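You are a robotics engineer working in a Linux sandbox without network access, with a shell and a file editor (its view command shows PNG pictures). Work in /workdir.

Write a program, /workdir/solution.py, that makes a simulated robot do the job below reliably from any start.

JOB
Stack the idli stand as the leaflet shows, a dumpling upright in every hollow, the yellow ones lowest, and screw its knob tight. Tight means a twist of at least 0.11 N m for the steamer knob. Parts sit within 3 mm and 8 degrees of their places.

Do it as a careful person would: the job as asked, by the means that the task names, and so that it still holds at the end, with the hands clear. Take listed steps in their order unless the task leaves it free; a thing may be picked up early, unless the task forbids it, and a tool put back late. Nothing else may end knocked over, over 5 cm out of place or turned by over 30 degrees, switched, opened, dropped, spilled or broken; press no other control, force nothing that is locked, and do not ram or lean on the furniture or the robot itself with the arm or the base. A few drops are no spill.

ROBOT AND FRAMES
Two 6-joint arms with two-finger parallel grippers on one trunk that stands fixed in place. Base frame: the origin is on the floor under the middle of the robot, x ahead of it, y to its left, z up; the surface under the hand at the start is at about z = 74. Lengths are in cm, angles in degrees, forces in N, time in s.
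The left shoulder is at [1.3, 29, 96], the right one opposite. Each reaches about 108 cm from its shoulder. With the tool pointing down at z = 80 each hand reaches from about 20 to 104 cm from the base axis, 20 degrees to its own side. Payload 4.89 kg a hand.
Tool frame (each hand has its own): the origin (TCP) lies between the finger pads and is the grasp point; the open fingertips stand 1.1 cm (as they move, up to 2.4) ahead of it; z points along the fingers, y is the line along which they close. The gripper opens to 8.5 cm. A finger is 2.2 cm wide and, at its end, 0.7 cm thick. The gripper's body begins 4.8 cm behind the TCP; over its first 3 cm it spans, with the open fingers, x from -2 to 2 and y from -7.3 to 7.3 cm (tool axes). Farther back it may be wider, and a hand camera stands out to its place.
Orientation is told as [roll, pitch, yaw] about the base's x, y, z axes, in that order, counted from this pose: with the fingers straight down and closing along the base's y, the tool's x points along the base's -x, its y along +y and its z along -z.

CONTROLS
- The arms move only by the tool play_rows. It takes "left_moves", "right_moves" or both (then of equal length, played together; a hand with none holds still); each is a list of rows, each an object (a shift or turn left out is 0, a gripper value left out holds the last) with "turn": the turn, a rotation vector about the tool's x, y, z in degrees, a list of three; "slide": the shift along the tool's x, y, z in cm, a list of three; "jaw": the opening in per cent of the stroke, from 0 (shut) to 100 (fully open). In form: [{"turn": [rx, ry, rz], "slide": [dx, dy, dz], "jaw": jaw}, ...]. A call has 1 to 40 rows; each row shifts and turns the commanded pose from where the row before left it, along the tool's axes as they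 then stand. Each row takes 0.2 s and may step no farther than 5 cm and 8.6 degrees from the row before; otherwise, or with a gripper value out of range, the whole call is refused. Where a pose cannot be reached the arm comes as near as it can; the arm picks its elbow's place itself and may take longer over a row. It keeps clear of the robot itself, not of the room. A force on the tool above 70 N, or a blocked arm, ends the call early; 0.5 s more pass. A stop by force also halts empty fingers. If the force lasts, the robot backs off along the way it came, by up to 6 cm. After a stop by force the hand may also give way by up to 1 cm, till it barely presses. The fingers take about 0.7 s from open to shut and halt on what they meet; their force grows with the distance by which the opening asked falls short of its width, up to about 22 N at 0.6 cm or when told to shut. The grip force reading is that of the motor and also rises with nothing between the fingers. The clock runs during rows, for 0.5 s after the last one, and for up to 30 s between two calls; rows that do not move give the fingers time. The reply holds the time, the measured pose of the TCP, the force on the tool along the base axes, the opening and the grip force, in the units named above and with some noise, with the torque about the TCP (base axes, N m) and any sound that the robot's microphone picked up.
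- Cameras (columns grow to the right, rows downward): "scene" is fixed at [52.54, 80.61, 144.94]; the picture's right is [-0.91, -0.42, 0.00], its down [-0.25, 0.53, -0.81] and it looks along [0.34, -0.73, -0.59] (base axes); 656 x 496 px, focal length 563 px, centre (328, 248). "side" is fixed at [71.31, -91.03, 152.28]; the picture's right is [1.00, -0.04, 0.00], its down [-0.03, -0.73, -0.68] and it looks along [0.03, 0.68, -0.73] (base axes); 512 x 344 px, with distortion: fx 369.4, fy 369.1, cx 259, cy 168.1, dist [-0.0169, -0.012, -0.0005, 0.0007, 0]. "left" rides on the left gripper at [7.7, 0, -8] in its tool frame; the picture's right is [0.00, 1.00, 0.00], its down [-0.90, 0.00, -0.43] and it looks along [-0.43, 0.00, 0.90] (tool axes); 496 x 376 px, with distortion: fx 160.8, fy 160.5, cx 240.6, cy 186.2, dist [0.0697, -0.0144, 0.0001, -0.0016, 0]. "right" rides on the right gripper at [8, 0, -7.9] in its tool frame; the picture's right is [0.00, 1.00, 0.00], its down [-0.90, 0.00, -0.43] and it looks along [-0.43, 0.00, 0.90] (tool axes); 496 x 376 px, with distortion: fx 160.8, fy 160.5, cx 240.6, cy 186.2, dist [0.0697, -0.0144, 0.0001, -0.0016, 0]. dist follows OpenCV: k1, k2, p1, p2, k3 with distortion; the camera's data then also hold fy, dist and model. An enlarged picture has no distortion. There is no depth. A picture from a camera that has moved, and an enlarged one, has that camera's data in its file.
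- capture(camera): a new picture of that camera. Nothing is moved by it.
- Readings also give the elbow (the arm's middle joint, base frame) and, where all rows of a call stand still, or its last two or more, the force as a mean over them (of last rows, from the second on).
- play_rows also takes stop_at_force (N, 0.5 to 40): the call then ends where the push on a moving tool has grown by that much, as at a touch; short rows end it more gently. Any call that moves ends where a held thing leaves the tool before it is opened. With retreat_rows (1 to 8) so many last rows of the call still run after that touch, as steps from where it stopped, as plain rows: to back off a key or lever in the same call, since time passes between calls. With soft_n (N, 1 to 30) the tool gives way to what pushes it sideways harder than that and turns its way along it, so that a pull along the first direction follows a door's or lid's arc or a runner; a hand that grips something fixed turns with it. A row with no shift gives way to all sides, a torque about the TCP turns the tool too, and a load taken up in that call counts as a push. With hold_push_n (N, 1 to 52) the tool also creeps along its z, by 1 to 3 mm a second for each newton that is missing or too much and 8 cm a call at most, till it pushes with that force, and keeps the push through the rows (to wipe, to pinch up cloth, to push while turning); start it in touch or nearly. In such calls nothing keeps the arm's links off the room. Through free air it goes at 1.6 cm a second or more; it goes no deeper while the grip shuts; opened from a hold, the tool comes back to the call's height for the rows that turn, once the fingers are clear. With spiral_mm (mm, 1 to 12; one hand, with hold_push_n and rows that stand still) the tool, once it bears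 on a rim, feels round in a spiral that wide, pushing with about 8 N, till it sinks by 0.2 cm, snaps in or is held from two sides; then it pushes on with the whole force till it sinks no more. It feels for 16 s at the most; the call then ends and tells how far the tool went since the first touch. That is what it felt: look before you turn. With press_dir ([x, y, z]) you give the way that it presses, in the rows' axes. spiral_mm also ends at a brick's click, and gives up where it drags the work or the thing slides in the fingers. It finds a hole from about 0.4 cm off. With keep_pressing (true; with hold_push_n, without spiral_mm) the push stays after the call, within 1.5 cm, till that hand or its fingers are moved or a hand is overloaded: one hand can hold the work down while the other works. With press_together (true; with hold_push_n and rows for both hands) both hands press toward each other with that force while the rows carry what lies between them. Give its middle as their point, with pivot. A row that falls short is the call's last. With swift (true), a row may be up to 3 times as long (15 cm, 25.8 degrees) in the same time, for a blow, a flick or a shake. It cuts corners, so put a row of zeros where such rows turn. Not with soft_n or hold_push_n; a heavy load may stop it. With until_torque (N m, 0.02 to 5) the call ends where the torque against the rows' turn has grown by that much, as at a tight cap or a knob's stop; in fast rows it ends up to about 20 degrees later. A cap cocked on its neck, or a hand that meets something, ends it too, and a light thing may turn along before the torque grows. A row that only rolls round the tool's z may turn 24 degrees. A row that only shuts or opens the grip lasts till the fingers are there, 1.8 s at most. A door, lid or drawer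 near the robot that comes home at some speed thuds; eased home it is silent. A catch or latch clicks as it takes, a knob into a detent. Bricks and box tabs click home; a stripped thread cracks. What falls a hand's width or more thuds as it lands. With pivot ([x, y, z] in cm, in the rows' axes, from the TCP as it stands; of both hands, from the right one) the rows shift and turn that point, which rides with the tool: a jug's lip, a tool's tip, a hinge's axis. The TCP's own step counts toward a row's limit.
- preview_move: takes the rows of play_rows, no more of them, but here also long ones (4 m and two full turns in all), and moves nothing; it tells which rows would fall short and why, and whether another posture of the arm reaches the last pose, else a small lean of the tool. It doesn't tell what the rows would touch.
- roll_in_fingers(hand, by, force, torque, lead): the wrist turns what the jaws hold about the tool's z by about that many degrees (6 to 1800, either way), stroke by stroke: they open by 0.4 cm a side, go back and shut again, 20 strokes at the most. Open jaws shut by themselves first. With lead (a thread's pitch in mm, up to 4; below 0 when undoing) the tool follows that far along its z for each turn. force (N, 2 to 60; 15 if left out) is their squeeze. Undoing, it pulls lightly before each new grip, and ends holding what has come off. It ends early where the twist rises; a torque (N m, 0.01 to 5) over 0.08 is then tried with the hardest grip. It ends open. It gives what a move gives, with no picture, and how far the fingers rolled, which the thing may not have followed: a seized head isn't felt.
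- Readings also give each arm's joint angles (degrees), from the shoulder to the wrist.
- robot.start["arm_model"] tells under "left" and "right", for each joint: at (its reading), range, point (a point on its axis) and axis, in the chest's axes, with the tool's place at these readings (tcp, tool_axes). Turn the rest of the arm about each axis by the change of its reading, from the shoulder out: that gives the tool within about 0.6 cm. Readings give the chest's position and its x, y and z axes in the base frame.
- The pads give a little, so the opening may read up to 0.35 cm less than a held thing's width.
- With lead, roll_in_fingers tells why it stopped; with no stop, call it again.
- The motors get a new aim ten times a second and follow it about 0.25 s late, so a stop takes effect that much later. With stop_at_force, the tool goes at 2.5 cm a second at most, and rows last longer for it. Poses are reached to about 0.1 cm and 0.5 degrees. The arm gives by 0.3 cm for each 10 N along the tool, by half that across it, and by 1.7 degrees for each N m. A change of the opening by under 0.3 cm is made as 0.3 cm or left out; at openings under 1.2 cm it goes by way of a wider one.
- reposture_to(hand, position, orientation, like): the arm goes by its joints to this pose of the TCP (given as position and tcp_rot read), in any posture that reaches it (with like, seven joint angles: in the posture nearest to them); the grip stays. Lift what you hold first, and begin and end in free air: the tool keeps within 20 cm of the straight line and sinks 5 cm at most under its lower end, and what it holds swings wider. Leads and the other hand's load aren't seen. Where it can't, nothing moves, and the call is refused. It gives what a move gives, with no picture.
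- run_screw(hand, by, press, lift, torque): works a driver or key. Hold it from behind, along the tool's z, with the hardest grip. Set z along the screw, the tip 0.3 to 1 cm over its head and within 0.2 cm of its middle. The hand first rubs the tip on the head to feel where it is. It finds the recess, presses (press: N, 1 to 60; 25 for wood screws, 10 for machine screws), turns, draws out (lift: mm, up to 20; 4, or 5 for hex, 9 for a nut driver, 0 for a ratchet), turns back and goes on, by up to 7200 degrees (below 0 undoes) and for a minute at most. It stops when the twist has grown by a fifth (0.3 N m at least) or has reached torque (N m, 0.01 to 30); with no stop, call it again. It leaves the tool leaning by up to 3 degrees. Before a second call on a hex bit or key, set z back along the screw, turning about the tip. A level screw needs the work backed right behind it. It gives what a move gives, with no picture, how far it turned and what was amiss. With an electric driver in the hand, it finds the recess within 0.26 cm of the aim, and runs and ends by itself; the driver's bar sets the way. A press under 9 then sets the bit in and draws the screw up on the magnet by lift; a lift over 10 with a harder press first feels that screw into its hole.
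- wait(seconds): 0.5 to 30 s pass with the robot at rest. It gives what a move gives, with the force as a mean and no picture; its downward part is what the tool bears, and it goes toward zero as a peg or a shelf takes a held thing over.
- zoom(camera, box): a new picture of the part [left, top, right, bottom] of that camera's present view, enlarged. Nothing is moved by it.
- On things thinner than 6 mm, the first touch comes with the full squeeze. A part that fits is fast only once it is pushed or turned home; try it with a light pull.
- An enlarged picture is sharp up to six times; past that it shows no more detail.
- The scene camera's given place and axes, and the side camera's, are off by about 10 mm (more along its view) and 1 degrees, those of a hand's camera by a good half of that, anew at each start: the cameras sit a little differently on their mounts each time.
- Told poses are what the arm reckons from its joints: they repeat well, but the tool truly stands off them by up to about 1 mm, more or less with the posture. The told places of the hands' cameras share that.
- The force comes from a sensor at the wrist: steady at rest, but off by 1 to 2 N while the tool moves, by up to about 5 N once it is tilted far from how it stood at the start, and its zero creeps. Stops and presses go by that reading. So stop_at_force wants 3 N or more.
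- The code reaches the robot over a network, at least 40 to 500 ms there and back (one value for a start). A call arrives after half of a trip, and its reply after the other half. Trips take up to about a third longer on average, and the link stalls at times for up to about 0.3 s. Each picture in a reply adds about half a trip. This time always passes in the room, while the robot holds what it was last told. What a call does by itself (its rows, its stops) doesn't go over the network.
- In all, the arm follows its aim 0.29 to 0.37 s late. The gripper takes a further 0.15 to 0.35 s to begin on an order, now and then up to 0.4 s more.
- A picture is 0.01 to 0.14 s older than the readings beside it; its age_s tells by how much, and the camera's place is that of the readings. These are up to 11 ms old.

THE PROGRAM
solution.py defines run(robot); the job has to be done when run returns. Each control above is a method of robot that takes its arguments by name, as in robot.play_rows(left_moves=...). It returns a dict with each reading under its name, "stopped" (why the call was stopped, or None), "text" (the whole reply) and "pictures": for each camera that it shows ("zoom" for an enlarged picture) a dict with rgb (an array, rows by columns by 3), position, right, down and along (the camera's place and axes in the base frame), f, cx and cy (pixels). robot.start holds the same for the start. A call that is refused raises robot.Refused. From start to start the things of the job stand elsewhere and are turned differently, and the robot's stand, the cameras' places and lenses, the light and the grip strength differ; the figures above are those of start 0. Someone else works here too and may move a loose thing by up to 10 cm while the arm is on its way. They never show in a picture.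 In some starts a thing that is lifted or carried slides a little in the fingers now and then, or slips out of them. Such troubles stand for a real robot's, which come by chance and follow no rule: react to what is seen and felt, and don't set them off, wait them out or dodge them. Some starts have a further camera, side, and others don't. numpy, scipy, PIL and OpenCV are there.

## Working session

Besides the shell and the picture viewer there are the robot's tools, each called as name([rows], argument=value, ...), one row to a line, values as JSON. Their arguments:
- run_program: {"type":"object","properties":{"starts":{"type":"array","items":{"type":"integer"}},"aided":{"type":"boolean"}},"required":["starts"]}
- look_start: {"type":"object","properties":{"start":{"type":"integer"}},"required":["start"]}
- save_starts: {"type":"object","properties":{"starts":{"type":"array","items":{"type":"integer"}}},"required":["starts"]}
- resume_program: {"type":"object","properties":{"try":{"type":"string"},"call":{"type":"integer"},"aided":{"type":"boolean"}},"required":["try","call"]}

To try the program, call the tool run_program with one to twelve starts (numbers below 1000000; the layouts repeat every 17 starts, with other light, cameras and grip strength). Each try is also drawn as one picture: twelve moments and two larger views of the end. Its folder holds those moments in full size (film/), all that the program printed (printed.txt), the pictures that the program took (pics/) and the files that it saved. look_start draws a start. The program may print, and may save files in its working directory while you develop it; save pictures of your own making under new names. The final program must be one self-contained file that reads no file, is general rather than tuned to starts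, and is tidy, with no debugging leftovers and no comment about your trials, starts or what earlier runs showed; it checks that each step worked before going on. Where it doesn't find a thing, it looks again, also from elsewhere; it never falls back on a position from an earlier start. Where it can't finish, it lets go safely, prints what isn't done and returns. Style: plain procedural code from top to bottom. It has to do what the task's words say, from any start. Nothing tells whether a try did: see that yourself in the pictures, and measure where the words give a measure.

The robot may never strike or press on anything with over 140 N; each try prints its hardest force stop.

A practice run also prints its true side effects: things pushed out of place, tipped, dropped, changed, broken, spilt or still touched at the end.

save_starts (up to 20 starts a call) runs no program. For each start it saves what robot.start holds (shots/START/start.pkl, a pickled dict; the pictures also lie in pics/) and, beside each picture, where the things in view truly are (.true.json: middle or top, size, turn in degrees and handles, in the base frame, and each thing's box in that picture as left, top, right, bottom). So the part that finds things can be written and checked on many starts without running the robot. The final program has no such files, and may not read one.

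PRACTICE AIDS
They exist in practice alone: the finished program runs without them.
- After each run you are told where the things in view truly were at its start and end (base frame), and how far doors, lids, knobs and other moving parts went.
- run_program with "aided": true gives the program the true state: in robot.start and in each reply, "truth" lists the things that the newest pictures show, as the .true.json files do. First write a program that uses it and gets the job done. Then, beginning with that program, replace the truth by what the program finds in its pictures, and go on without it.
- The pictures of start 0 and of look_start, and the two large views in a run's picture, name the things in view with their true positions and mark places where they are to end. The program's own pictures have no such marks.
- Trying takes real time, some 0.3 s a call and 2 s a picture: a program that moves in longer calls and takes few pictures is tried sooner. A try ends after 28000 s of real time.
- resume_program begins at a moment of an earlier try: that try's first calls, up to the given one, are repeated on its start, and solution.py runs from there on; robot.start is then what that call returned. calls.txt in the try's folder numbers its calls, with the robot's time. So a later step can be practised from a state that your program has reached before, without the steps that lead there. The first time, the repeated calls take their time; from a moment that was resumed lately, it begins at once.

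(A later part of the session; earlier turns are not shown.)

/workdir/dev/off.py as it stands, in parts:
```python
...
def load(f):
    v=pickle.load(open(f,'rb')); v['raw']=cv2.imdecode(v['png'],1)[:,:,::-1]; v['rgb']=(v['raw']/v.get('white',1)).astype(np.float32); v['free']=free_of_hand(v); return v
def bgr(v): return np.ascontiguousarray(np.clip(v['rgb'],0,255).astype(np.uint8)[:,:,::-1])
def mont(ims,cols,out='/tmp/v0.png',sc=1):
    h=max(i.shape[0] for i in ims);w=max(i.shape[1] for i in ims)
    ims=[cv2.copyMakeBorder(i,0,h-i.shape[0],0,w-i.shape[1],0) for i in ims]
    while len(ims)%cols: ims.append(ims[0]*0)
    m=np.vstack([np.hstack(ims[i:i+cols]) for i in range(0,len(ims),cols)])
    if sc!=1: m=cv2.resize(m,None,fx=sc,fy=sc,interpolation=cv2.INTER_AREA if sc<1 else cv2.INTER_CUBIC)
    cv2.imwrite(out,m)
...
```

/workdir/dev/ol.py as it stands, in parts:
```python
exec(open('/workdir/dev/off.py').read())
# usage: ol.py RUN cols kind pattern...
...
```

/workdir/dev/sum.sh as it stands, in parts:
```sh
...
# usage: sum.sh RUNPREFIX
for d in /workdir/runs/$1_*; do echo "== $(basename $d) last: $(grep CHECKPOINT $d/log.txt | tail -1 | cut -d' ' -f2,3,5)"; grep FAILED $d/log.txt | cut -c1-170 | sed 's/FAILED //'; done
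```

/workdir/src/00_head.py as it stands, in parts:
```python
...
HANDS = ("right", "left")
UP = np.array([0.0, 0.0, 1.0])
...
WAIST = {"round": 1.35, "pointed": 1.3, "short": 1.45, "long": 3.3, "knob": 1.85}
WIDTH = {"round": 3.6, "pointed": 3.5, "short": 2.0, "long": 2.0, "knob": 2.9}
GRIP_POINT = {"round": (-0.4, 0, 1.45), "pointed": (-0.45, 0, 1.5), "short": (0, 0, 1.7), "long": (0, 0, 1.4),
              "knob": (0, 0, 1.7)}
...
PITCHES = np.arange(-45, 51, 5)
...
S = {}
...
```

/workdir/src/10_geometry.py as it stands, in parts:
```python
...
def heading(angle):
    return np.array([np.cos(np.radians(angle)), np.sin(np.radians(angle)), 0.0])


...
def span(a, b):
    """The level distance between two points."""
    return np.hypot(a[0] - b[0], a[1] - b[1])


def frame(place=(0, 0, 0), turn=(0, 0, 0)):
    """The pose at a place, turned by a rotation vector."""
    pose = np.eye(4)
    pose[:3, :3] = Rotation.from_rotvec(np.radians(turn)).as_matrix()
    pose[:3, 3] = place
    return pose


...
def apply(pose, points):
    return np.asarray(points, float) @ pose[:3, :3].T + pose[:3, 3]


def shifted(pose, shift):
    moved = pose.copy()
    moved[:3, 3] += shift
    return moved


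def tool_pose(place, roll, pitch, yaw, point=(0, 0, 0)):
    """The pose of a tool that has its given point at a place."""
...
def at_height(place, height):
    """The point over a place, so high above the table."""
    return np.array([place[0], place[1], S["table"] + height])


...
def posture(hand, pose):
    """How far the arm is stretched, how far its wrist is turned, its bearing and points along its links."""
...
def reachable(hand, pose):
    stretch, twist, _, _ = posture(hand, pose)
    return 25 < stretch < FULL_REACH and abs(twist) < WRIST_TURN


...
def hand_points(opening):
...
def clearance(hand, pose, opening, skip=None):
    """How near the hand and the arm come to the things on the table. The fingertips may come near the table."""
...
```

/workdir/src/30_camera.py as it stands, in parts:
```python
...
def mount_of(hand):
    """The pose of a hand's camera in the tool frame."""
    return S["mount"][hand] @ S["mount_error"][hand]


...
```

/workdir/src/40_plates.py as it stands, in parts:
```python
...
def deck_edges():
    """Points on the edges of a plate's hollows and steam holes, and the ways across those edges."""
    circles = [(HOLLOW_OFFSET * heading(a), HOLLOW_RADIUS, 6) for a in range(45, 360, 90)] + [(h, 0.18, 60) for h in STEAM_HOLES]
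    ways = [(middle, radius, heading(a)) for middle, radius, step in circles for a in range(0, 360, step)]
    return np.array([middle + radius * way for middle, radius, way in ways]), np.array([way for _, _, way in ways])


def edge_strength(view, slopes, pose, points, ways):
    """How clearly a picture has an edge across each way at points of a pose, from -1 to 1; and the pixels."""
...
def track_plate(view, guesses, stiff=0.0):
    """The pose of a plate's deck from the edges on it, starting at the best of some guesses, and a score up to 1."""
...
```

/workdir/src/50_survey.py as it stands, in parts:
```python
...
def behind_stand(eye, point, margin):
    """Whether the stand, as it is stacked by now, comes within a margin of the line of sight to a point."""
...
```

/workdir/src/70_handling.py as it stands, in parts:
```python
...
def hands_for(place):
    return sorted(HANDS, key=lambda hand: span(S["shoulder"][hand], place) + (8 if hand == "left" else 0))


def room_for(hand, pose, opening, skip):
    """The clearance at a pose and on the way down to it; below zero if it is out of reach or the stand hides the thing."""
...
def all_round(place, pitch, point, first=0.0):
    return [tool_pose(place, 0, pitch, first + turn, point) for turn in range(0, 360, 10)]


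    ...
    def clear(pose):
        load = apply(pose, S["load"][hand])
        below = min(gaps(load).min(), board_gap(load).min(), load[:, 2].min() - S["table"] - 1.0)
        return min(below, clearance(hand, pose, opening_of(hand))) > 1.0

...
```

```bash
cd /workdir; cat src/30_camera.py src/50_survey.py
```

```text
# ---------------------------------------------------------------- cameras

def told_camera(picture):
    pose = np.eye(4)
    pose[:3, :3] = np.column_stack([picture["right"], picture["down"], picture["along"]])
    pose[:3, 3] = picture["position"]
    return pose


def mount_of(hand):
    """The pose of a hand's camera in the tool frame."""
    return S["mount"][hand] @ S["mount_error"][hand]


def project(view, points):
    local = apply(np.linalg.inv(view["camera"]), points)
    return view["f"] * local[..., :2] / np.maximum(local[..., 2:], 0.1) + view["centre"]


def rays(view, pixels):
    flat = (np.asarray(pixels, float) - view["centre"]) / view["f"]
    return unit(np.concatenate([flat, np.ones_like(flat[..., :1])], -1) @ view["camera"][:3, :3].T)


def onto_plane(view, pixels, point, normal=UP):
    """Where the lines of sight through pixels meet a plane."""
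    eye, ways = view["camera"][:3, 3], rays(view, pixels)
    return eye + ways * (((point - eye) @ normal) / (ways @ normal))[..., None]


def sample(image, pixels):
    pixels = pixels.astype(np.float32)
    return cv2.remap(image, pixels[..., 0], pixels[..., 1], cv2.INTER_LINEAR, borderMode=cv2.BORDER_REPLICATE)


def look(hand, point, radius):
    """An enlarged picture of what lies within a radius of a point."""
    lens = S["robot"].start["pictures"][hand]
    height, width = lens["rgb"].shape[:2]
    local = apply(np.linalg.inv(pose_of(hand) @ mount_of(hand)), point)
    ball = local + radius * unit(np.array([d for d in itertools.product((-1.0, 0.0, 1.0), repeat=3) if any(d)]))
    flat = ball[:, :2] / np.maximum(ball[:, 2:], 0.1)
    pixels = flat * lens["f"] + [lens["cx"], lens["cy"]]
    size = np.array([width, height])
    half = size / 2 * np.clip((np.ptp(pixels, axis=0) / size).max(), 1 / 6, 0.9)
    middle = np.clip((pixels.min(0) + pixels.max(0)) / 2, half, size - half)
    box = [int(round(v)) for v in np.concatenate([middle - half, middle + half])]
    picture = S["robot"].zoom(camera=hand, box=box)["pictures"]["zoom"]
    told = told_camera(picture)
    return corrected({"hand": hand, "raw": picture["rgb"], "told": told, "tool": told @ np.linalg.inv(S["mount"][hand]),
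                      "f": np.array([picture["f"], picture.get("fy", picture["f"])]),
                      "centre": np.array([picture["cx"], picture["cy"]]), "opening": opening_of(hand)})


def corrected(view):
    """A view with what is known by now of its camera's mount and colour cast."""
    view = dict(view, camera=view["told"] @ S["mount_error"][view["hand"]],
                rgb=(view["raw"] / S["white"][view["hand"]]).astype(np.float32))
    return dict(view, free=free_of_hand(view))


def free_of_hand(view):
    """A mask of the pixels that the hand's own fingers leave free."""
    free = np.ones(view["rgb"].shape[:2], np.uint8)
    for box in hand_boxes(view["opening"])[:7]:
        corners = apply(view["tool"], list(itertools.product(*box)))
        cv2.fillConvexPoly(free, cv2.convexHull(np.clip(project(view, corners), -9000, 9000).astype(np.int32)), 0)
    return free


def in_sight(hand, pose, point, radius):
    """Whether the camera of a hand at a pose shows all round a point, clear of the fingers."""
    x, y, z = apply(np.linalg.inv(pose @ mount_of(hand)), point)
    lowest = 0.33 if radius > 5 or abs(x) + radius < 0.3 * z else 0.17
    return z > 0 and abs(x) + 1.6 * radius < 1.25 * z and -1.0 * z < y - 1.4 * radius and y + radius < lowest * z


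def viewpoint(hand, point, eye, radius, pitches=(LEAN, 20, 0), yaws=None, other_poses=()):
    """A pose that puts a hand's camera at or near the eye's place and shows a point, or None."""
    _, pitch_now, yaw_now = angles_of(hand, S["aim"][hand])
    choices = []
    for pitch in pitches:
        for yaw in yaw_now + np.arange(-180, 180, 20) if yaws is None else yaws:
            wanted = tool_pose(eye, 0, pitch, yaw, mount_of(hand)[:3, 3])
            pose = drawn_in(hand, wanted)
            if reachable(hand, pose) and in_sight(hand, pose, point, radius):
                room = min([12.0] + [apart(hand, pose, other) for other in other_poses])
                cost = abs(angles_of(hand, pose)[2] - yaw_now) + abs(pitch - pitch_now) - 30 * room
                choices += [(cost + 30 * span(pose[:3, 3], wanted[:3, 3]), pose)] if room > 1 else []
    for _, pose in sorted(choices, key=lambda choice: choice[0]):
        if all(clearance(hand, step, STROKE) > 1.5 for step in (pose, drawn_in(hand, raised(pose)))):
            return pose
    return None


def go_and_see(hand, point, eye, radius, **options):
    """Takes a picture of a point from the eye's place or near it. None if the hand cannot get there."""
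    pose = viewpoint(hand, point, eye, radius, **options)
    if pose is None:
        return None
    travel(hand, pose, opening=STROKE)
    return look(hand, point, radius)


def set_up(robot):
    start = robot.start
    S.clear()
    S.update(robot=robot, reply=start, table=74.0, things=[], tiers=[], stack=BOSS_HEIGHT, attempt=0, slid=0,
             shoulder={}, aim={}, mount={}, mount_error={}, white={}, load={}, held={})
    for hand in HANDS:
        S["shoulder"][hand] = np.add(start["chest position"], start["arm_model"][hand]["point"][0])
        S["aim"][hand] = pose_of(hand)
        S["mount"][hand] = np.linalg.inv(pose_of(hand)) @ told_camera(start["pictures"][hand])
        S["mount_error"][hand], S["white"][hand], S["load"][hand] = np.eye(4), np.ones(3), np.zeros((0, 3))


# ---------------------------------------------------------------- finding the things

def hues(rgb):
    """Masks of the table's red, the board's green, the yellow dough and all that has no colour."""
    smooth = cv2.GaussianBlur(rgb, (0, 0), 0.8) + 2
    red, warm = np.log(smooth[..., 0] / smooth[..., 1]), np.log(smooth[..., 1] / smooth[..., 2])
    return {"red": (red > 0.2) & (warm < 0.55 * red), "green": red < -0.14,
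            "yellow": (warm > 0.5) & (red > -0.05) & (red < 0.42), "grey": (red > -0.12) & (red < 0.15) & (warm < 0.26)}


def chart(views, height):
    """The table at a height, put together from the views that look most steeply down: colours, seen cells, places."""
    grid = np.stack(np.meshgrid(np.arange(40, 130, CELL), np.arange(-90, 75, CELL), [S["table"] + height]), -1)[:, :, 0]
    rgb, nearest = np.zeros(grid.shape, np.float32), np.full(grid.shape[:2], np.inf)
    for view in views:
        pixels = project(view, grid)
        away = np.linalg.norm(grid - view["camera"][:3, 3], axis=-1)
        better = usable(view, pixels) & (away < nearest)
        rgb[better], nearest[better] = sample(view["rgb"], pixels)[better], away[better]
    return rgb, np.isfinite(nearest), grid


def charted(mask, points):
    """What a chart's mask holds at places."""
    cells = (np.asarray(points)[..., 1::-1] - [-90, 40]) / CELL
    return ndimage.map_coordinates(mask.astype(np.uint8), np.moveaxis(cells, -1, 0), order=0) > 0


def hull_of(mask):
    """The convex hull of a mask's broad parts."""
    broad = cv2.morphologyEx(mask.astype(np.uint8), cv2.MORPH_OPEN, disc(2.5 / CELL))
    hull = np.zeros_like(broad)
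    if broad.any():
        cv2.fillConvexPoly(hull, cv2.convexHull(cv2.findNonZero(broad)), 1)
    return hull > 0


def filled(mask, largest):
    """A mask with its holes filled, up to so many cells in size."""
    labels, _ = ndimage.label(~mask)
    return mask | (np.bincount(labels.ravel()) <= largest)[labels]


def discs_in(mask, cell, smallest):
    """The largest discs that fit into a mask without much overlap, as (row, column, radius)."""
    room = cv2.distanceTransform(np.pad(mask, 1).astype(np.uint8), cv2.DIST_L2, 0)[1:-1, 1:-1] * cell
    peaks = np.argwhere((room >= smallest) & (room == cv2.dilate(room, disc(0.6 * smallest / cell))))
    discs = []
    for row, column in sorted(peaks, key=lambda peak: -room[tuple(peak)]):
        if all(np.hypot(row - r, column - c) * cell > radius + 0.3 * room[row, column] for r, c, radius in discs):
            discs.append((row, column, room[row, column]))
    return discs


def find_furniture(views):
    """Notes how far the table reaches and where the leaflet stands."""
    rgb, seen, grid = chart(views, 0.0)
    hue = hues(rgb)
    S["top"] = hull_of(hue["red"] & seen)
    rest = filled(hue["grey"] & seen, 12 / CELL ** 2) & S["top"]
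    for thing in large_things(views):
        rest &= np.linalg.norm(grid[..., :2] - thing["at"][:2], axis=-1) > outline_of(thing)[0][2] + 1.2
    labels, count = ndimage.label(cv2.morphologyEx(rest.astype(np.uint8), cv2.MORPH_OPEN, disc(2.5 / CELL)))
    if count:
        card = grid[labels == 1 + np.bincount(labels.ravel())[1:].argmax()]
        edge = card[card[:, 0] < card[:, 0].min() + 5]
        S["leaflet"] = (edge[:, 0].min(), edge[:, 1].min(), edge[:, 1].max())


def large_things(views):
    """The plates and the foot that views show whole."""
    rgb, seen, grid = chart(views, 1.2)
    steel = filled(hues(rgb)["grey"] & seen, 12 / CELL ** 2)
    things = []
    for row, column, radius in discs_in(steel, CELL, 5.5):
        place = grid[row, column]
        ring = place + (radius + 1.3) * np.array([heading(a) for a in range(0, 360, 5)])
        bare = charted(hues(rgb)["red"] | hues(rgb)["green"], ring).mean()
        if bare > 0.45 and charted(seen, ring).mean() > 0.9 and radius < 10.5:
            things.append({"kind": "plate" if radius > 7.8 else "foot", "at": place})
    return things


def small_things(view):
    """The dumplings, spacers and knob that a view shows whole."""
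    middle = onto_plane(view, np.array(view["free"].shape[::-1]) / 2, at_height((0, 0), 1.7))
    rgb, valid, grid = flatten(view, frame(middle), 34, 0.1)
    grid, hue, eye = grid + middle, hues(rgb), view["camera"][:3, 3]
    behind = eye + (grid - eye) * (eye[2] - S["table"]) / (eye[2] - middle[2])
    light = cv2.GaussianBlur(rgb[..., 1], (0, 0), 0.8)
    if not (hue["red"] & valid).any():
        return []
    light /= np.median(rgb[hue["red"] & valid][:, 0])
    grey = filled(hue["grey"] & valid, 120) & charted(S["top"], behind)
    things = []
    for colour, mask in (("yellow", filled(hue["yellow"] & valid, 120)), ("grey", grey)):
        for row, column, radius in discs_in(mask, 0.1, 0.55 if colour == "grey" else 1.1):
            if radius > 2.3 or not 30 < min(row, column) <= max(row, column) < len(grid) - 31:
                continue
            near = np.s_[row - 30:row + 31, column - 30:column + 31]
            out = np.linalg.norm(grid[near] - grid[row, column], axis=-1)
            ring = (out > radius + 0.5) & (out < radius + 1.0)
            if not valid[near][out < radius + 1.0].all() or mask[near][ring].mean() > 0.35:
                continue
            shade = np.median(light[near][out < 0.9 * radius])
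            bore = light[near][out < 0.45].min() / np.median(light[near][(out > 0.5) & (out < 0.85)])
            kind = ("round" if colour == "yellow" else "spacer" if radius < 1.4 and bore < 0.5
                    else "knob" if shade < 1.05 and 0.9 < radius < 1.6 else "pointed" if radius > 1.3 else "stray")
            if not behind_stand(eye, grid[row, column], 0.5):
                things.append({"kind": kind, "at": grid[row, column]})
    return things


def behind_stand(eye, point, margin):
    """Whether the stand, as it is stacked by now, comes within a margin of the line of sight to a point."""
    if "foot" not in S:
        return False
    line = np.linspace(point, eye, 80)
    out, height = np.hypot(*(line - S["foot"]["at"])[:, :2].T) - margin, line[:, 2] - S["table"]
    plates = S["tiers"][-1]["deck"] + RIM_HEIGHT if S["tiers"] else 0.0
    return bool((((out < SPACER_RADIUS) & (height < ROD_HEIGHT + 2)) | ((out < PLATE_RADIUS) & (height < plates))).any())


def note_board(views):
    rgb, seen, grid = chart(views, BOARD_HEIGHT)
    S["green"] = np.where(seen, hues(rgb)["green"] & S["top"], S.get("green", False))
    cells = grid[hull_of(cv2.morphologyEx(S["green"].astype(np.uint8), cv2.MORPH_CLOSE, disc(2 / CELL)))]
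    if len(cells):
        middle, size, turn = cv2.minAreaRect(cells[:, :2].astype(np.float32))
        S["board"] = (frame(at_height(middle, BOARD_HEIGHT), turn * UP), np.array(size) / 2 + 0.9)


def note_things(found, gone):
    """Takes found things into the list. Listed things that were not found again are dropped where gone says so."""
    kept = []
    for thing in found:
        twins = [old for old in S["things"] if old["kind"] == thing["kind"] and span(old["at"], thing["at"]) < 2.6]
        if not twins:
            S["things"].append(thing)
        twin = min(twins, key=lambda old: span(old["at"], thing["at"]), default=thing)
        if not any(twin is other for other in kept):
            twin["at"] = thing["at"]
            kept.append(twin)
    S["things"] = [old for old in S["things"]
                   if old["kind"] == "foot" or any(old is other for other in kept) or not gone(old)]


def loose_plates(views):
    return [thing for thing in large_things(views)
            if thing["kind"] == "plate" and not (S["tiers"] and span(thing["at"], S["foot"]["at"]) < 8)]


def survey_views(shift=(0, 0)):
    """Pictures of the whole table, from above everything that stands on it."""
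    views = []
    for hand, spots in (("left", ((70, 14), (70, 40), (98, 40), (98, 14))),
                        ("right", ((70, -12), (70, -36), (70, -60), (98, -60), (98, -36), (98, -12)))):
        for x, y in np.add(spots, shift):
            eye = at_height((x - (20 if x < 84 else 8), y), LEAFLET_HEIGHT + 14)
            views.append(go_and_see(hand, at_height((x, y), 2), eye, 19, pitches=(0, 20, 40)))
    return [view for view in views if view is not None]


def take_stock(views):
    """Lists the things anew from pictures of the whole table."""
    find_furniture(views)
    note_board(views)
    found = [(span(view["camera"][:3, 3], thing["at"]), thing) for view in views for thing in small_things(view)]
    note_things(loose_plates(views) + [thing for _, thing in sorted(found, key=lambda pair: pair[0])], lambda old: True)


def scan(hand, place, radius=16):
    """Looks at the table round a place from above, and brings the list of things up to date there."""
    place = at_height(place, 1.7)
    lean = heading(bearing(place - S["foot"]["at"])) * (10 if S["tiers"] and span(place, S["foot"]["at"]) < 16 else 0)
    view = go_and_see(hand, place, at_height(place + lean - [4, 0, 0], 2.2 * radius + 2), radius, pitches=(20, 0, 40))
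    if view is None:
        raise Failed("the %s hand cannot look at %s" % (hand, np.round(place)))
    note_board([view])
    note_things(loose_plates([view]) + small_things(view),
                lambda old: span(old["at"], place) < (radius - 12 if old["kind"] == "plate" else radius - 4))
    return view


def get_bearings():
    """Surveys the table, calibrates both hand cameras on a plate and lists the things."""
    done = set()
    for shift in ((0, 0), (-5, 8), (4, -8)):
        views = survey_views(shift)
        for hand in set(HANDS) - done:
            S["white"][hand] = white_of(np.vstack([view["raw"] for view in views if view["hand"] == hand]))
        views = [corrected(view) for view in views]
        find_furniture(views)
        plates = sorted(loose_plates(views), key=lambda plate: np.linalg.norm(plate["at"][:2]))
        for hand in HANDS:
            if hand not in done and plates and calibrate(hand, at_height(plates[0]["at"], DECK_HEIGHT)):
                done.add(hand)
        views = [corrected(view) for view in views]
        feet = [thing for thing in large_things(views) if thing["kind"] == "foot"]
        if len(done) == 2 and feet:
            S["table"] = np.mean(S["decks"]) - DECK_HEIGHT
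            S["foot"] = feet[0]
            S["things"] = [S["foot"]]
            take_stock(views)
            return
    raise Failed("the foot or the plates were not found")
```

```bash
cd /workdir; ls runs/045_start115/state_* runs/045_start116/state_* runs/045_start117/state_* | xargs -n1 basename | tr '\n' ' '; cat > /tmp/a1.py <<'E'
exec(open('/workdir/dev/off.py').read())
for run,ck,pl in (('045_start115','d3p1',(95.5,3.2)),('045_start116','d3p3',(96.2,-1)),('045_start117','d2p1',(94.2,-13.5)),('045_start117','d2p1',(95.8,-6.3))):
    st,_=pickle.load(open('/workdir/runs/%s/state_%s.pkl'%(run,ck),'rb')); S.clear(); S.update(st)
    th=min(S['things'],key=lambda t:span(t['at'],pl)); kind=th['kind']
    th.update(shape=kind,axis=UP,at=at_height(pl,WAIST[kind]))
    print(run,kind,'leaflet',S['leaflet'],'foot',S['foot']['at'],[(t['kind'],t['at'][:2]) for t in S['things'] if span(t['at'],pl)<14])
    for hand in HANDS:
        res=[]
        for yaw,pitch in itertools.product(range(0,360,10),PITCHES):
            pose=tool_pose(th['at'],0,pitch,yaw,np.array(GRIP_POINT[kind])*[0,0,1])
            pose=shifted(pose,max(0,74.1-apply(pose,hand_points(WIDTH[kind]))[:,2].min())*UP)
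            r=reachable(hand,pose) and reachable(hand,shifted(pose,6*UP))
            b=behind_stand((pose @ mount_of(hand))[:3, 3] + 3.5 * UP, th["at"], 0.8)
            if r:
                res.append((round(clearance(hand,pose,WIDTH[kind]+1.7,th),2),round(clearance(hand,pose,WIDTH[kind]+0.8,th),2),round(room_for(hand,pose,WIDTH[kind]+1.7,th),2),b,yaw,int(pitch),round(posture(hand,pose)[0],1)))
        res.sort(reverse=True); print(' ',hand,len(res),res[:4],'| visible',[r for r in res if not r[3]][:3])
E
python3 /tmp/a1.py | sed 's/np.float64//g'
```

```text
state_d1p1.pkl state_d2p1.pkl state_d3p1.pkl state_finding_the_parts.pkl state_plate_1.pkl state_room_for_the_plates.pkl state_room_for_the_stand.pkl state_spacer_1.pkl state_d1p1.pkl state_d1p2.pkl state_d1p3.pkl state_d2p1.pkl state_d2p2.pkl state_d2p3.pkl state_d3p1.pkl state_d3p2.pkl state_d3p3.pkl state_d4p1.pkl state_d4p2.pkl state_finding_the_parts.pkl state_full1.pkl state_full2.pkl state_plate_1.pkl state_plate_2.pkl state_plate_3.pkl state_room_for_the_plates.pkl state_room_for_the_stand.pkl state_spacer_1.pkl state_spacer_2.pkl state_spacer_3.pkl state_d1p1.pkl state_d2p1.pkl state_finding_the_parts.pkl state_plate_1.pkl state_room_for_the_plates.pkl state_room_for_the_stand.pkl state_spacer_1.pkl 045_start115 round leaflet ((105.75), (-26.25), (16.0)) foot [84.52  4.31 77.45] [('foot', array([84.52,  4.31])), ('spacer', array([95.79, -8.15])), ('round', array([95.5,  3.2]))]
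  right 89 [((-1.06), (-1.06), -9.0, True, 20, -25, (79.5)), ((-1.47), (-1.25), -9.0, True, 30, -25, (79.4)), ((-1.59), (-1.35), -9.0, True, 30, -30, (77.8)), ((-1.61), (-1.65), (-1.61), False, 220, 25, (79.6))] | visible [((-1.61), (-1.65), (-1.61), False, 220, 25, (79.6)), ((-1.65), (-1.74), (-1.65), False, 220, 30, (78.0)), ((-1.75), (-1.82), (-1.75), False, 220, 35, (76.7))]
  left 149 [((-0.2), (-0.35), (-0.2), False, 180, 15, (80.8)), ((-0.21), (-0.35), -9.0, True, 340, -15, (80.3)), ((-0.65), (-0.54), (-0.65), False, 150, 15, (80.3)), ((-0.65), (-0.54), -9.0, True, 330, -15, (80.3))] | visible [((-0.2), (-0.35), (-0.2), False, 180, 15, (80.8)), ((-0.65), (-0.54), (-0.65), False, 150, 15, (80.3)), ((-0.79), (-0.79), (-0.79), False, 190, 20, (79.8))]
045_start116 pointed leaflet ((107.25), (-20.5), (23.25)) foot [82.08 -2.89 86.91] [('pointed', array([96.2, -1. ]))]
  right 116 [((-2.59), (-2.5), (-2.59), False, 260, 50, (79.2)), ((-2.59), (-2.5), (-2.59), False, 260, 45, (79.6)), ((-2.59), (-2.5), (-2.59), False, 260, 40, (80.1)), ((-2.59), (-2.5), (-2.59), False, 260, 35, (80.8))] | visible [((-2.59), (-2.5), (-2.59), False, 260, 50, (79.2)), ((-2.59), (-2.5), (-2.59), False, 260, 45, (79.6)), ((-2.59), (-2.5), (-2.59), False, 260, 40, (80.1))]
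  left 96 [((-1.35), (-1.27), (-1.35), False, 100, 50, (79.8)), ((-1.53), (-1.44), (-1.53), False, 280, -45, (80.2)), ((-1.53), (-1.44), (-1.53), False, 100, 45, (80.2)), ((-1.68), (-1.59), (-1.68), False, 280, -40, (80.8))] | visible [((-1.35), (-1.27), (-1.35), False, 100, 50, (79.8)), ((-1.53), (-1.44), (-1.53), False, 280, -45, (80.2)), ((-1.53), (-1.44), (-1.53), False, 100, 45, (80.2))]
045_start117 round leaflet ((108.5), (-26.75), (15.5)) foot [83.05 -9.36 77.45] [('foot', array([83.05, -9.36])), ('round', array([ 94.2, -13.5])), ('round', array([95.81, -6.4 ])), ('knob', array([ 92.21, -22.4 ]))]
  right 264 [((-0.06), (-0.14), (-0.06), False, 130, 10, (80.2)), ((-0.06), (-0.14), -9.0, True, 310, -10, (80.2)), ((-0.06), (-0.14), -9.0, True, 10, -10, (77.4)), ((-0.2), (0.05), (-0.2), False, 10, -5, (79.6))] | visible [((-0.06), (-0.14), (-0.06), False, 130, 10, (80.2)), ((-0.2), (0.05), (-0.2), False, 10, -5, (79.6)), ((-0.23), (-0.03), (-0.23), False, 170, 15, (76.1))]
  left 31 [((-1.34), (-1.29), (-1.34), False, 130, 35, (80.9)), ((-1.34), (-1.29), -9.0, True, 310, -35, (80.9)), ((-1.44), (-1.55), (-1.44), False, 120, 40, (80.7)), ((-1.44), (-1.55), -9.0, True, 300, -40, (80.7))] | visible [((-1.34), (-1.29), (-1.34), False, 130, 35, (80.9)), ((-1.44), (-1.55), (-1.44), False, 120, 40, (80.7)), ((-1.66), (-1.55), (-1.66), False, 130, 40, (79.8))]
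045_start117 round leaflet ((108.5), (-26.75), (15.5)) foot [83.05 -9.36 77.45] [('foot', array([83.05, -9.36])), ('round', array([ 94.11, -13.6 ])), ('round', array([95.8, -6.3]))]
  right 167 [((0.33), (0.37), (0.33), False, 210, 15, (79.4)), ((0.33), (0.37), (0.33), False, 30, -15, (79.4)), ((0.01), (0.06), (0.01), False, 210, 20, (77.5)), ((0.01), (0.06), (0.01), False, 30, -20, (77.5))] | visible [((0.33), (0.37), (0.33), False, 210, 15, (79.4)), ((0.33), (0.37), (0.33), False, 30, -15, (79.4)), ((0.01), (0.06), (0.01), False, 210, 20, (77.5))]
  left 59 [((-0.66), (-0.66), -9.0, True, 350, -30, (80.2)), ((-0.68), (-0.82), (-0.68), False, 330, -25, (81.0)), ((-0.91), (-1.04), (-0.91), False, 330, -30, (79.5)), ((-0.91), (-1.04), (-0.91), False, 320, -30, (79.7))] | visible [((-0.68), (-0.82), (-0.68), False, 330, -25, (81.0)), ((-0.91), (-1.04), (-0.91), False, 330, -30, (79.5)), ((-0.91), (-1.04), (-0.91), False, 320, -30, (79.7))]
```

```bash
cd /workdir; cat > /tmp/a2.py <<'E'
exec(open('/workdir/dev/off.py').read())
import time
st,_=pickle.load(open('/workdir/runs/045_start116/state_room_for_the_plates.pkl','rb')); S.clear(); S.update(st); S.pop('board')
def best(pl,pitches,enough):
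    th={'kind':'round','shape':'round','axis':UP,'at':at_height(pl,WAIST['round'])}
    m=-9
    for pitch in pitches:
      for hand in hands_for(th['at']):
        for pose in all_round(th['at'],pitch,GRIP_POINT['round'] if pitch>=40 else (0,0,1.45)):
            m=max(m,room_for(hand,pose,5.3,th))
            if m>enough: return m
    return m
foot=S['foot']; S['things']=[foot]; print(foot['at'],S['leaflet'])
T={'bare':[], 't1':[{'deck':3.5,'yaw':0,'filled':[0,1,2]}],'t3':[{'deck':12.9,'yaw':0,'filled':[0,1,2,3]}]}
for x in range(104,64,-3):
    line='%4d '%x
    for name,t in T.items():
        S['tiers']=t
        for y in range(24,-31,-3):
            pl=np.array([x,y,0.])
            if span(pl,foot['at'])<10.9: line+='O'; continue
            if best(pl,(40,50),0.8)>0.8: line+='.'
            else:
                m=best(pl,(30,20,10,0,-10,-25),0.8); line+= '+' if m>0.8 else '?' if m>0.4 else '#'
        line+='   '
    print(line,flush=True)
E
time python3 /tmp/a2.py; sed -n '/^28[0-9] /,/^33[0-9] /p' runs/045_start118/log.txt | cut -c1-150 | head -42
```

```text
[82.06 -2.95 74.21] (np.float64(107.25), np.float64(-20.5), np.float64(23.5))
 104 ........#..........   ........##.........   .......####?.......   
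 101 ...................   ...................   .........#.........   
  98 ...................   ........++.........   ........###........   
  95 ...................   ........??+........   ........###........   
  92 ........OOO........   .......#OOO#.......   .......#OOO#.......   
  89 .......OOOOO.......   ......+OOOOO+......   ......#OOOOO+......   
  86 ......OOOOOOO......   ......OOOOOOO......   ......OOOOOOO......   
  83 ......OOOOOOO......   ......OOOOOOO......   ......OOOOOOO......   
  80 ......OOOOOOO......   ......OOOOOOO......   ......OOOOOOO......   
  77 ......OOOOOOO......   ......OOOOOOO......   ......OOOOOOO......   
  74 .......OOOOO.......   .......OOOOO.......   .......OOOOO.......   
  71 ...................   ...................   ...................   
  68 ...................   ...................   ...................   
  65 ...................   ...................   ...................   
280 c618 t1124 sight pointed [-0.05 -0.    0.  ] 0.74
281 c624 t1133 squeeze 0 3.52 0.2
282 c626 t1135 held dumpling [ 68.1  -30.04  81.32] [0.01 0.01 0.01] 0.43 1.00 True 3.52
283 c626 t1135 carry [ 9  9  9  9  9  9  9  9  9  9  9  9 16 18 18 18 18 19 20 20 18 18]
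284 c628 t1142 top plate 0.23 [0.02 0.05 0.1 ] 1.43 1.54
285 c629 t1142 stand [0.03 0.07 0.  ] 0.33
286 c630 t1142 stand [0.04 0.12 0.  ] 0.33
287 c631 t1142 top plate 0.23 [0.03 0.05 0.1 ] 1.51 1.98
288 c632 t1142 stand [0.04 0.07 0.  ] 0.33
289 c633 t1142 stand [0.04 0.11 0.  ] 0.33
290 c633 t1142 FAILED dumplings of plate 3 the plate on the stand is not seen 
291 c635 t1146 carry [19 18 20 20 20 19 18 18 18 18 18 16  5  5]
292 c640 t1156 put down 39.70 0.15 [70.   -6.   73.99]
293 c662 t1192 stock [('fo', [84, 1]), ('kn', [94, -28]), ('po', [88, -45]), ('po', [79, -46]), ('sp', [71, 9]), ('po', [73, -48]), ('po', [70, -6])]
294 c664 t1196 top plate 0.90 [ 0.04  0.03 -0.02] 1.11 0.09
295 c665 t1196 star -0.13
296 c665 t1196 set [87.56 -2.44 86.99] [-0.3  -0.35  0.  ] 0.34 False
297 c667 t1198 top plate 0.77 [-0.01 -0.04 -0.02] 1.09 0.46
298 c668 t1198 star -0.09
299 c668 t1198 set [87.41  4.87 87.03] [-0.32 -0.35  0.  ] 0.37 False
300 c670 t1200 top plate 0.79 [-0.03  0.   -0.07] 1.16 0.15
301 c671 t1200 star -0.05
302 c671 t1200 set [80.02  4.75 87.  ] [-0.03 -0.51  0.  ] 0.40 False
303 c673 t1202 top plate 0.87 [ 0.03  0.02 -0.04] 1.08 0.11
304 c674 t1202 star -0.10
305 c674 t1202 set [80.19 -2.59 87.  ] [-0.33 -0.34  0.  ] 0.31 False
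309 c682 t1218 fit pointed 0.026 0.70 [70.03 -6.02 75.25] -0.06 [(0.031, 139)]
310 c684 t1224 sight pointed [ 0.02 -0.    0.  ] 0.75
311 c690 t1233 squeeze 0 3.56 0.5
312 c692 t1235 held dumpling [70.04 -6.12 80.3 ] [-0.01  0.04 -0.01] 0.48 1.00 True 3.56
313 c692 t1235 carry [ 8 13 17 18 18 18 18 18 19 20 21 20 20 18 18]
314 c694 t1240 top plate 0.22 [-0.01  0.03 -0.01] 1.33 0.50
315 c695 t1240 stand [0.02 0.08 0.  ] 0.32
316 c696 t1240 stand [0.03 0.12 0.  ] 0.32
317 c697 t1240 top plate 0.22 [-0.01  0.04  0.1 ] 1.17 1.39
318 c698 t1240 stand [0.01 0.08 0.  ] 0.32
319 c699 t1240 stand [0.02 0.12 0.  ] 0.32
320 c699 t1240 FAILED dumplings of plate 3 the plate on the stand is not seen 
321 c701 t1244 carry [19 18 20 20 20 19 18 18 18 18 18 16  5  5]
322 c706 t1254 put down 40.20 0.31 [70.   -6.   73.99]
323 c728 t1292 stock [('fo', [84, 1]), ('kn', [94, -27]), ('po', [88, -45]), ('po', [80, -46]), ('sp', [71, 9]), ('po', [73, -47]), ('po', [70, -6])]
324 c730 t1296 top plate 0.90 [ 0.02  0.01 -0.02] 1.15 0.09
real	0m10.796s
user	0m10.952s
sys	0m0.048s
```

```bash
cd /workdir; cat src/40_plates.py; grep "top plate" runs/045_start118/log.txt | awk '{print $6}' | tr '\n' ' '; echo; cat runs/04[45]_*/log.txt | grep "top plate" | awk '$6<0.45{print $6}' | sort | uniq -c | tr '\n' ';'; cat > /tmp/a3.py <<'E'
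exec(open('/workdir/dev/off.py').read())
ims=[bgr(load(glob.glob('/workdir/runs/045_start118/v%d_*'%n)[0])) for n in (284,314)]
mont(ims,2)
E
python3 /tmp/a3.py
```

```text
# ---------------------------------------------------------------- plates, and the cameras' true mounts

def disc(radius):
    return cv2.getStructuringElement(cv2.MORPH_ELLIPSE, (2 * int(radius) + 1,) * 2)


def flatten(view, pose, radius, cell):
    """The picture as it lies on a pose's x-y plane, where it is valid, and the cells' places in that plane."""
    ticks = np.arange(-radius, radius + cell / 2, cell)
    grid = np.stack(np.meshgrid(ticks, ticks, [0.0]), -1)[:, :, 0]
    pixels = project(view, apply(pose, grid))
    return sample(view["rgb"], pixels), usable(view, pixels), grid


def usable(view, pixels):
    inside = ((pixels > 1) & (pixels < np.array(view["free"].shape[::-1]) - 2)).all(-1)
    return inside & (sample(view["free"], pixels) > 0)


def dark_spots(view, pose, radius):
    """Small dark spots on a bright plane, as places in that plane."""
    rgb, valid, grid = flatten(view, pose, radius, 0.05)
    light = cv2.GaussianBlur(rgb[..., 1], (0, 0), 1.0)
    around = cv2.morphologyEx(light, cv2.MORPH_CLOSE, disc(7))
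    depth = (around - light) / (around + 10)
    count, labels, stats, _ = cv2.connectedComponentsWithStats(((depth > 0.25) & valid).astype(np.uint8))
    sizes = stats[:, 2:4]
    good = [i for i in range(1, count) if 3 <= sizes[i].min() and sizes[i].max() <= min(12, 1.7 * sizes[i].min())]
    middles = np.array(ndimage.center_of_mass(depth - 0.2, labels, good)).reshape(-1, 2)
    return grid[0, 0] + 0.05 * np.column_stack([middles[:, ::-1], np.zeros(len(middles))])


def match_holes(view, guess, reach, turns=range(0, 90, 2)):
    """Pairs a plate's steam holes with dark spots: the plate's pose in the guessed plane, the holes, their pixels."""
    spots = dark_spots(view, guess, PLATE_RADIUS + reach)
    best, pose = 0.0, np.eye(4)
    for turn in turns:
        shifts = (spots[:, None] - apply(frame(turn=turn * UP), STEAM_HOLES)).reshape(-1, 3)
        shifts = shifts[np.linalg.norm(shifts, axis=1) < reach]
        votes = np.exp(-((shifts[:, None] - shifts) ** 2).sum(-1) / 0.3 ** 2).sum(1)
        if len(votes) and votes.max() > best:
            best, pose = votes.max(), frame(shifts[votes.argmax()], turn * UP)
    if best < 3:
        return None
    away = np.linalg.norm(apply(pose, STEAM_HOLES)[:, None] - spots, axis=2)
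    found = away.min(1) < 0.5
    if found.sum() < 7:
        return None
    return guess @ pose, STEAM_HOLES[found], project(view, apply(guess, spots[away.argmin(1)][found]))


def misses(view, points, pixels):
    """By how many cm points miss the lines of sight through their pixels."""
    depth = apply(np.linalg.inv(view["camera"]), points)[:, 2:]
    return ((project(view, points) - pixels) * depth / view["f"]).ravel()


def plate_pose(view, guess, reach, level=True, turns=range(0, 90, 2)):
    """The pose of a plate's deck from its steam holes, or None."""
    for _ in range(2):
        match = match_holes(view, guess, reach, turns)
        if match is None:
            return None
        pose, holes, pixels = match
        stiff = np.array([0, 0, 0.01, 1, 1, 0]) if level else np.full(6, 0.001)
        fit = least_squares(lambda q: np.append(misses(view, apply(pose @ frame(q[:3], q[3:]), holes), pixels), stiff * q),
                            np.zeros(6), loss="cauchy", f_scale=0.04)
        guess, reach, turns = pose @ frame(fit.x[:3], fit.x[3:]), 0.5, [0]
    return guess if (np.abs(fit.fun[:-6]).reshape(-1, 2).max(1) < 0.08).sum() >= 7 else None


def pair_views(views, error, place):
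    """Each picture of one plate with the holes that it shows, and that plate's rough pose."""
    pairs, plate = [], None
    for view in views:
        match = match_holes(dict(view, camera=view["told"] @ error), frame(place), 3.0)
        if match is not None:
            plate = match[0] if plate is None else plate
            quarter = 90 * round(bearing((np.linalg.inv(plate) @ match[0])[:3, 0]) / 90)
            pairs.append((view, apply(frame(turn=quarter * UP), match[1]), match[2]))
    return pairs, plate


def fit_mount(views, place):
    """The error of a camera's mount, and the pose of a plate, from several pictures of that plate. Or None."""
    error = max((frame(along * UP) for along in (0.0, -1.5, 1.5)),
                key=lambda tried: sum(len(holes) for _, holes, _ in pair_views(views, tried, place)[0]))
    for _ in range(2):
        pairs, plate = pair_views(views, error, place)
        if len(pairs) < 4:
            return None

        def errors(q):
            return np.concatenate([0.01 * q[:6]] + [
                misses(dict(view, camera=view["told"] @ frame(q[:3], q[3:6])),
                       apply(plate @ frame(q[6:9], q[9] * UP), holes), pixels) for view, holes, pixels in pairs])

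        fit = least_squares(errors, np.zeros(10), loss="soft_l1", f_scale=0.04)
        error, plate = frame(fit.x[:3], fit.x[3:6]), plate @ frame(fit.x[6:9], fit.x[9] * UP)
        place = plate[:3, 3]
    return (error, plate) if np.percentile(np.abs(fit.fun), 90) < 0.12 else None


def white_of(colours):
    """The colour cast of the pale ones among some pixels."""
    colours = np.reshape(colours, (-1, 3)).astype(float)
    low, high = colours.min(1), colours.max(1)
    pale = colours[(low > 80) & (high < 245) & (high < 1.4 * low)]
    return np.median(pale / pale[:, 1:2], axis=0) if len(pale) > 100 else np.ones(3)


def calibrate(hand, place):
    """Finds how a hand's camera truly sits, and its colour cast, from pictures of a plate all round. True if it did."""
    way = bearing(place - S["shoulder"][hand]) + (9 if hand == "left" else -9)
    views = []
    for turn, pitch in ((140, 45), (70, 10), (0, -15), (0, 10), (-70, 10), (-140, 45)):
        along = (tool_pose(place, 0, pitch + 8, way + turn) @ mount_of(hand))[:3, 2]
        eye = place - along * max(34, (TRAVEL_HEIGHT + 11) / -along[2])
        views.append(go_and_see(hand, place, eye, PLATE_RADIUS + 1.5, pitches=[pitch], yaws=[way + turn]))
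    views = [view for view in views if view is not None]
    found = fit_mount(views, place)
    if found is None:
        return False
    S["mount_error"][hand], plate = found
    S["white"][hand] *= white_of([flatten(corrected(view), plate, 5.5, 0.25)[0] for view in views])
    S.setdefault("decks", []).append(plate[2, 3])
    return True


def deck_edges():
    """Points on the edges of a plate's hollows and steam holes, and the ways across those edges."""
    circles = [(HOLLOW_OFFSET * heading(a), HOLLOW_RADIUS, 6) for a in range(45, 360, 90)] + [(h, 0.18, 60) for h in STEAM_HOLES]
    ways = [(middle, radius, heading(a)) for middle, radius, step in circles for a in range(0, 360, step)]
    return np.array([middle + radius * way for middle, radius, way in ways]), np.array([way for _, _, way in ways])


def edge_strength(view, slopes, pose, points, ways):
    """How clearly a picture has an edge across each way at points of a pose, from -1 to 1; and the pixels."""
    pixels = project(view, apply(pose, points))
    along = unit(project(view, apply(pose, points + 0.02 * np.cross(UP, ways))) - pixels)
    slope = sample(slopes, pixels.reshape(len(pixels), -1, 2)).reshape(pixels.shape)
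    across, beside = along[..., 0] * slope[..., 1] - along[..., 1] * slope[..., 0], (along * slope).sum(-1)
    valid = usable(view, pixels.reshape(len(pixels), -1, 2)).reshape(pixels.shape[:-1])
    return valid * (across ** 2 - beside ** 2) / (across ** 2 + beside ** 2 + 0.12 ** 2), pixels, along


def track_plate(view, guesses, stiff=0.0):
    """The pose of a plate's deck from the edges on it, starting at the best of some guesses, and a score up to 1."""
    points, ways = deck_edges()
    light = np.sqrt(view["rgb"][..., 1] + 5)
    coarse, fine = (np.dstack(np.gradient(cv2.GaussianBlur(light, (0, 0), blur))[::-1]) for blur in (2.0, 0.9))
    scores = [edge_strength(view, 2 * coarse, guess, points[:240], ways[:240])[0].mean() for guess in guesses]
    results = []
    for index in np.argsort(scores)[::-1][:3]:
        pose = guesses[index]
        for reach, count in ((0.45, 240), (0.25, 240), (0.12, None), (0.06, None)):
            offsets = np.linspace(-reach, reach, 25)[:, None]
            strength, pixels, along = edge_strength(view, fine, pose, points[:count, None] + offsets * ways[:count, None], ways[:count, None])
            best = (np.arange(len(pixels)), (strength - 0.1 * (offsets.T / reach) ** 2).argmax(1))
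            good = strength[best] > 0.25
            if good.sum() < 30:
                break
            pixels, along, chosen = pixels[best][good], along[best][good], points[:count][good]

            def errors(q):
                missed = misses(view, apply(pose @ frame(q[:3], q[3:]), chosen), pixels).reshape(-1, 2)
                return np.concatenate([missed[:, 0] * along[:, 1] - missed[:, 1] * along[:, 0], 0.01 * q, stiff * q[3:5]])

            q = least_squares(errors, np.zeros(6), loss="cauchy", f_scale=reach / 4, max_nfev=15).x
            pose = pose @ frame(q[:3], q[3:])
        strength = edge_strength(view, fine, pose, points[:240], ways[:240])[0]
        results.append((pose, float(strength.sum() / max(150, np.count_nonzero(strength)))))
    return max(results, key=lambda result: result[1])
0.80 0.78 0.75 0.78 0.75 0.77 0.80 0.67 0.69 0.68 0.82 0.80 0.67 0.80 0.67 0.68 0.75 0.76 0.72 0.80 0.80 0.81 0.78 0.82 0.82 0.75 0.71 0.68 0.74 0.72 0.72 0.76 0.23 0.23 0.90 0.77 0.79 0.87 0.22 0.22 0.90 0.77 0.78 0.86 0.23 0.23 0.90 0.78 0.78 0.87 0.22 0.22 0.90 0.78 0.79 0.87 0.26 0.73 0.67 0.76 0.84 0.86 0.73 0.70 0.70 0.69 0.72 0.74 0.63 0.63 
      1 0.06;      4 0.22;      4 0.23;      1 0.26;      1 0.27;      1 0.29;      1 0.33;      1 0.35;      2 0.37;
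```

View /tmp/v0.png

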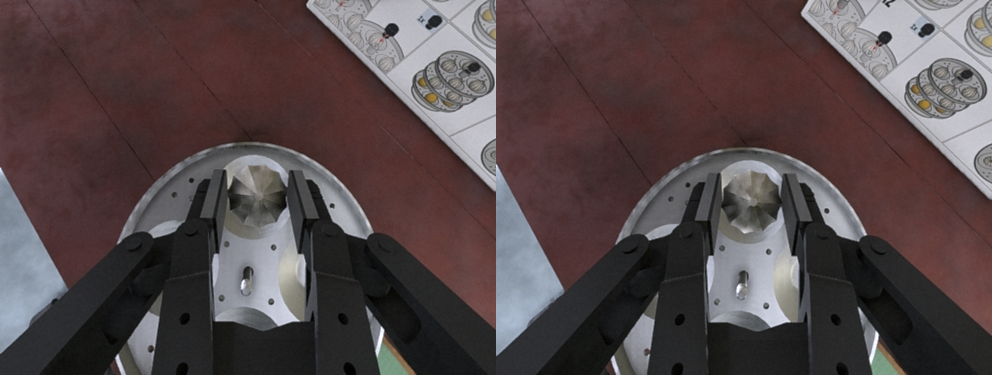

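```bash
cd /workdir; cat > /tmp/a4.py <<'E'
exec(open('/workdir/dev/off.py').read())
pts,ways=deck_edges()
rng=np.random.default_rng(0)
for f in sorted(glob.glob('/workdir/runs/04[45]_*/v*_top_plate.pkl')):
    v=pickle.load(open(f,'rb'))
    if v['args'][0]>0.42: continue
    v=load(f); d=os.path.dirname(f); n=int(os.path.basename(f)[1:4])
    cks=[l.split() for l in open(d+'/log.txt') if 'CHECKPOINT' in l and int(l.split()[0])<n]
    st,_=pickle.load(open(d+'/state_%s.pkl'%cks[-1][4],'rb')); S.update(st); t=S['tiers'][-1]
    mid=at_height(S['foot']['at'],t['deck'])
    shifts = list(itertools.product((-0.25, 0, 0.25), (-0.25, 0, 0.25), [0]))
    light = np.sqrt(v["rgb"][..., 1] + 5); fine=np.dstack(np.gradient(cv2.GaussianBlur(light, (0, 0), 0.9))[::-1])
    out=[]
    for off in [np.zeros(3)]+[r*heading(rng.uniform(0,360)) for r in (1.5,3,5)]:
        seen,score=track_plate(v,[frame(mid+off+s,(t['yaw']+y)*UP) for y in range(-6,7,2) for s in shifts],0.02)
        stg=edge_strength(v,fine,seen,pts[:240],ways[:240])[0]
        out.append('%.2f n%d %.2f d%.1f'%(score,np.count_nonzero(stg),stg.sum()/max(80,np.count_nonzero(stg)),np.linalg.norm(seen[:3,3]-mid-off)))
    print(d[-3:],n,' | '.join(out))
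E
python3 /tmp/a4.py
```

```text
104 410 0.37 n69 0.69 d0.1 | 0.11 n60 0.21 d0.5 | 0.14 n91 0.23 d0.6 | 0.08 n148 0.08 d0.9
104 515 0.18 n240 0.18 d0.6 | 0.41 n240 0.41 d0.4 | 0.10 n240 0.10 d1.2 | 0.13 n240 0.13 d0.7Traceback (most recent call last):
  File "/tmp/a4.py", line 9, in <module>
    st,_=pickle.load(open(d+'/state_%s.pkl'%cks[-1][4],'rb')); S.update(st); t=S['tiers'][-1]
                                                                               ~~~~~~~~~~^^^^
IndexError: list index out of range
```

```bash
cd /workdir; sed -i "s/S.update(st); t=S\['tiers'\]\[-1\]/S.update(st)\n    if not S['tiers']: continue\n    t=S['tiers'][-1]/" /tmp/a4.py; python3 /tmp/a4.py
```

```text
104 410 0.37 n69 0.69 d0.1 | 0.11 n60 0.21 d0.5 | 0.14 n91 0.23 d0.6 | 0.08 n148 0.08 d0.9
104 515 0.18 n240 0.18 d0.6 | 0.41 n240 0.41 d0.4 | 0.10 n240 0.10 d1.2 | 0.13 n240 0.13 d0.7
110 256 0.74 n240 0.74 d0.1 | 0.29 n240 0.29 d0.7 | 0.09 n240 0.09 d1.6 | 0.05 n240 0.05 d1.1
110 323 0.29 n53 0.54 d0.2 | 0.20 n77 0.38 d1.1 | 0.13 n56 0.25 d1.9 | 0.10 n154 0.10 d1.2
114 272 0.33 n66 0.63 d0.1 | 0.14 n58 0.26 d1.8 | -0.01 n96 -0.01 d1.1 | 0.03 n24 0.06 d0.4
118 284 0.23 n48 0.42 d0.1 | 0.19 n74 0.35 d2.1 | 0.11 n61 0.21 d1.5 | 0.03 n25 0.06 d0.4
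118 287 0.23 n49 0.43 d0.1 | 0.19 n85 0.33 d0.6 | 0.14 n64 0.27 d2.3 | 0.05 n149 0.05 d0.8
118 314 0.22 n46 0.41 d0.1 | 0.17 n84 0.30 d0.9 | 0.03 n41 0.06 d0.2 | 0.02 n20 0.04 d0.3
118 317 0.22 n46 0.41 d0.2 | 0.05 n49 0.10 d0.6 | 0.13 n76 0.24 d0.4 | 0.03 n133 0.03 d0.7
118 344 0.23 n49 0.43 d0.3 | 0.19 n75 0.35 d0.4 | 0.01 n40 0.01 d0.4 | 0.02 n22 0.05 d0.4
118 347 0.22 n48 0.42 d0.2 | 0.04 n56 0.07 d1.3 | 0.12 n79 0.22 d1.1 | 0.09 n140 0.09 d0.6
118 374 0.22 n47 0.41 d0.1 | 0.10 n58 0.18 d1.1 | 0.08 n42 0.14 d0.4 | 0.00 n128 0.00 d0.8
118 377 0.22 n48 0.42 d0.5 | 0.13 n57 0.25 d0.8 | 0.14 n65 0.25 d1.2 | 0.01 n91 0.02 d0.7
118 404 0.26 n49 0.49 d0.1 | 0.20 n91 0.32 d0.5 | 0.05 n40 0.09 d0.4 | 0.05 n114 0.07 d0.7
121 371 0.27 n55 0.51 d0.1 | 0.14 n60 0.26 d2.2 | 0.13 n74 0.25 d0.7 | 0.15 n56 0.28 d1.0
```

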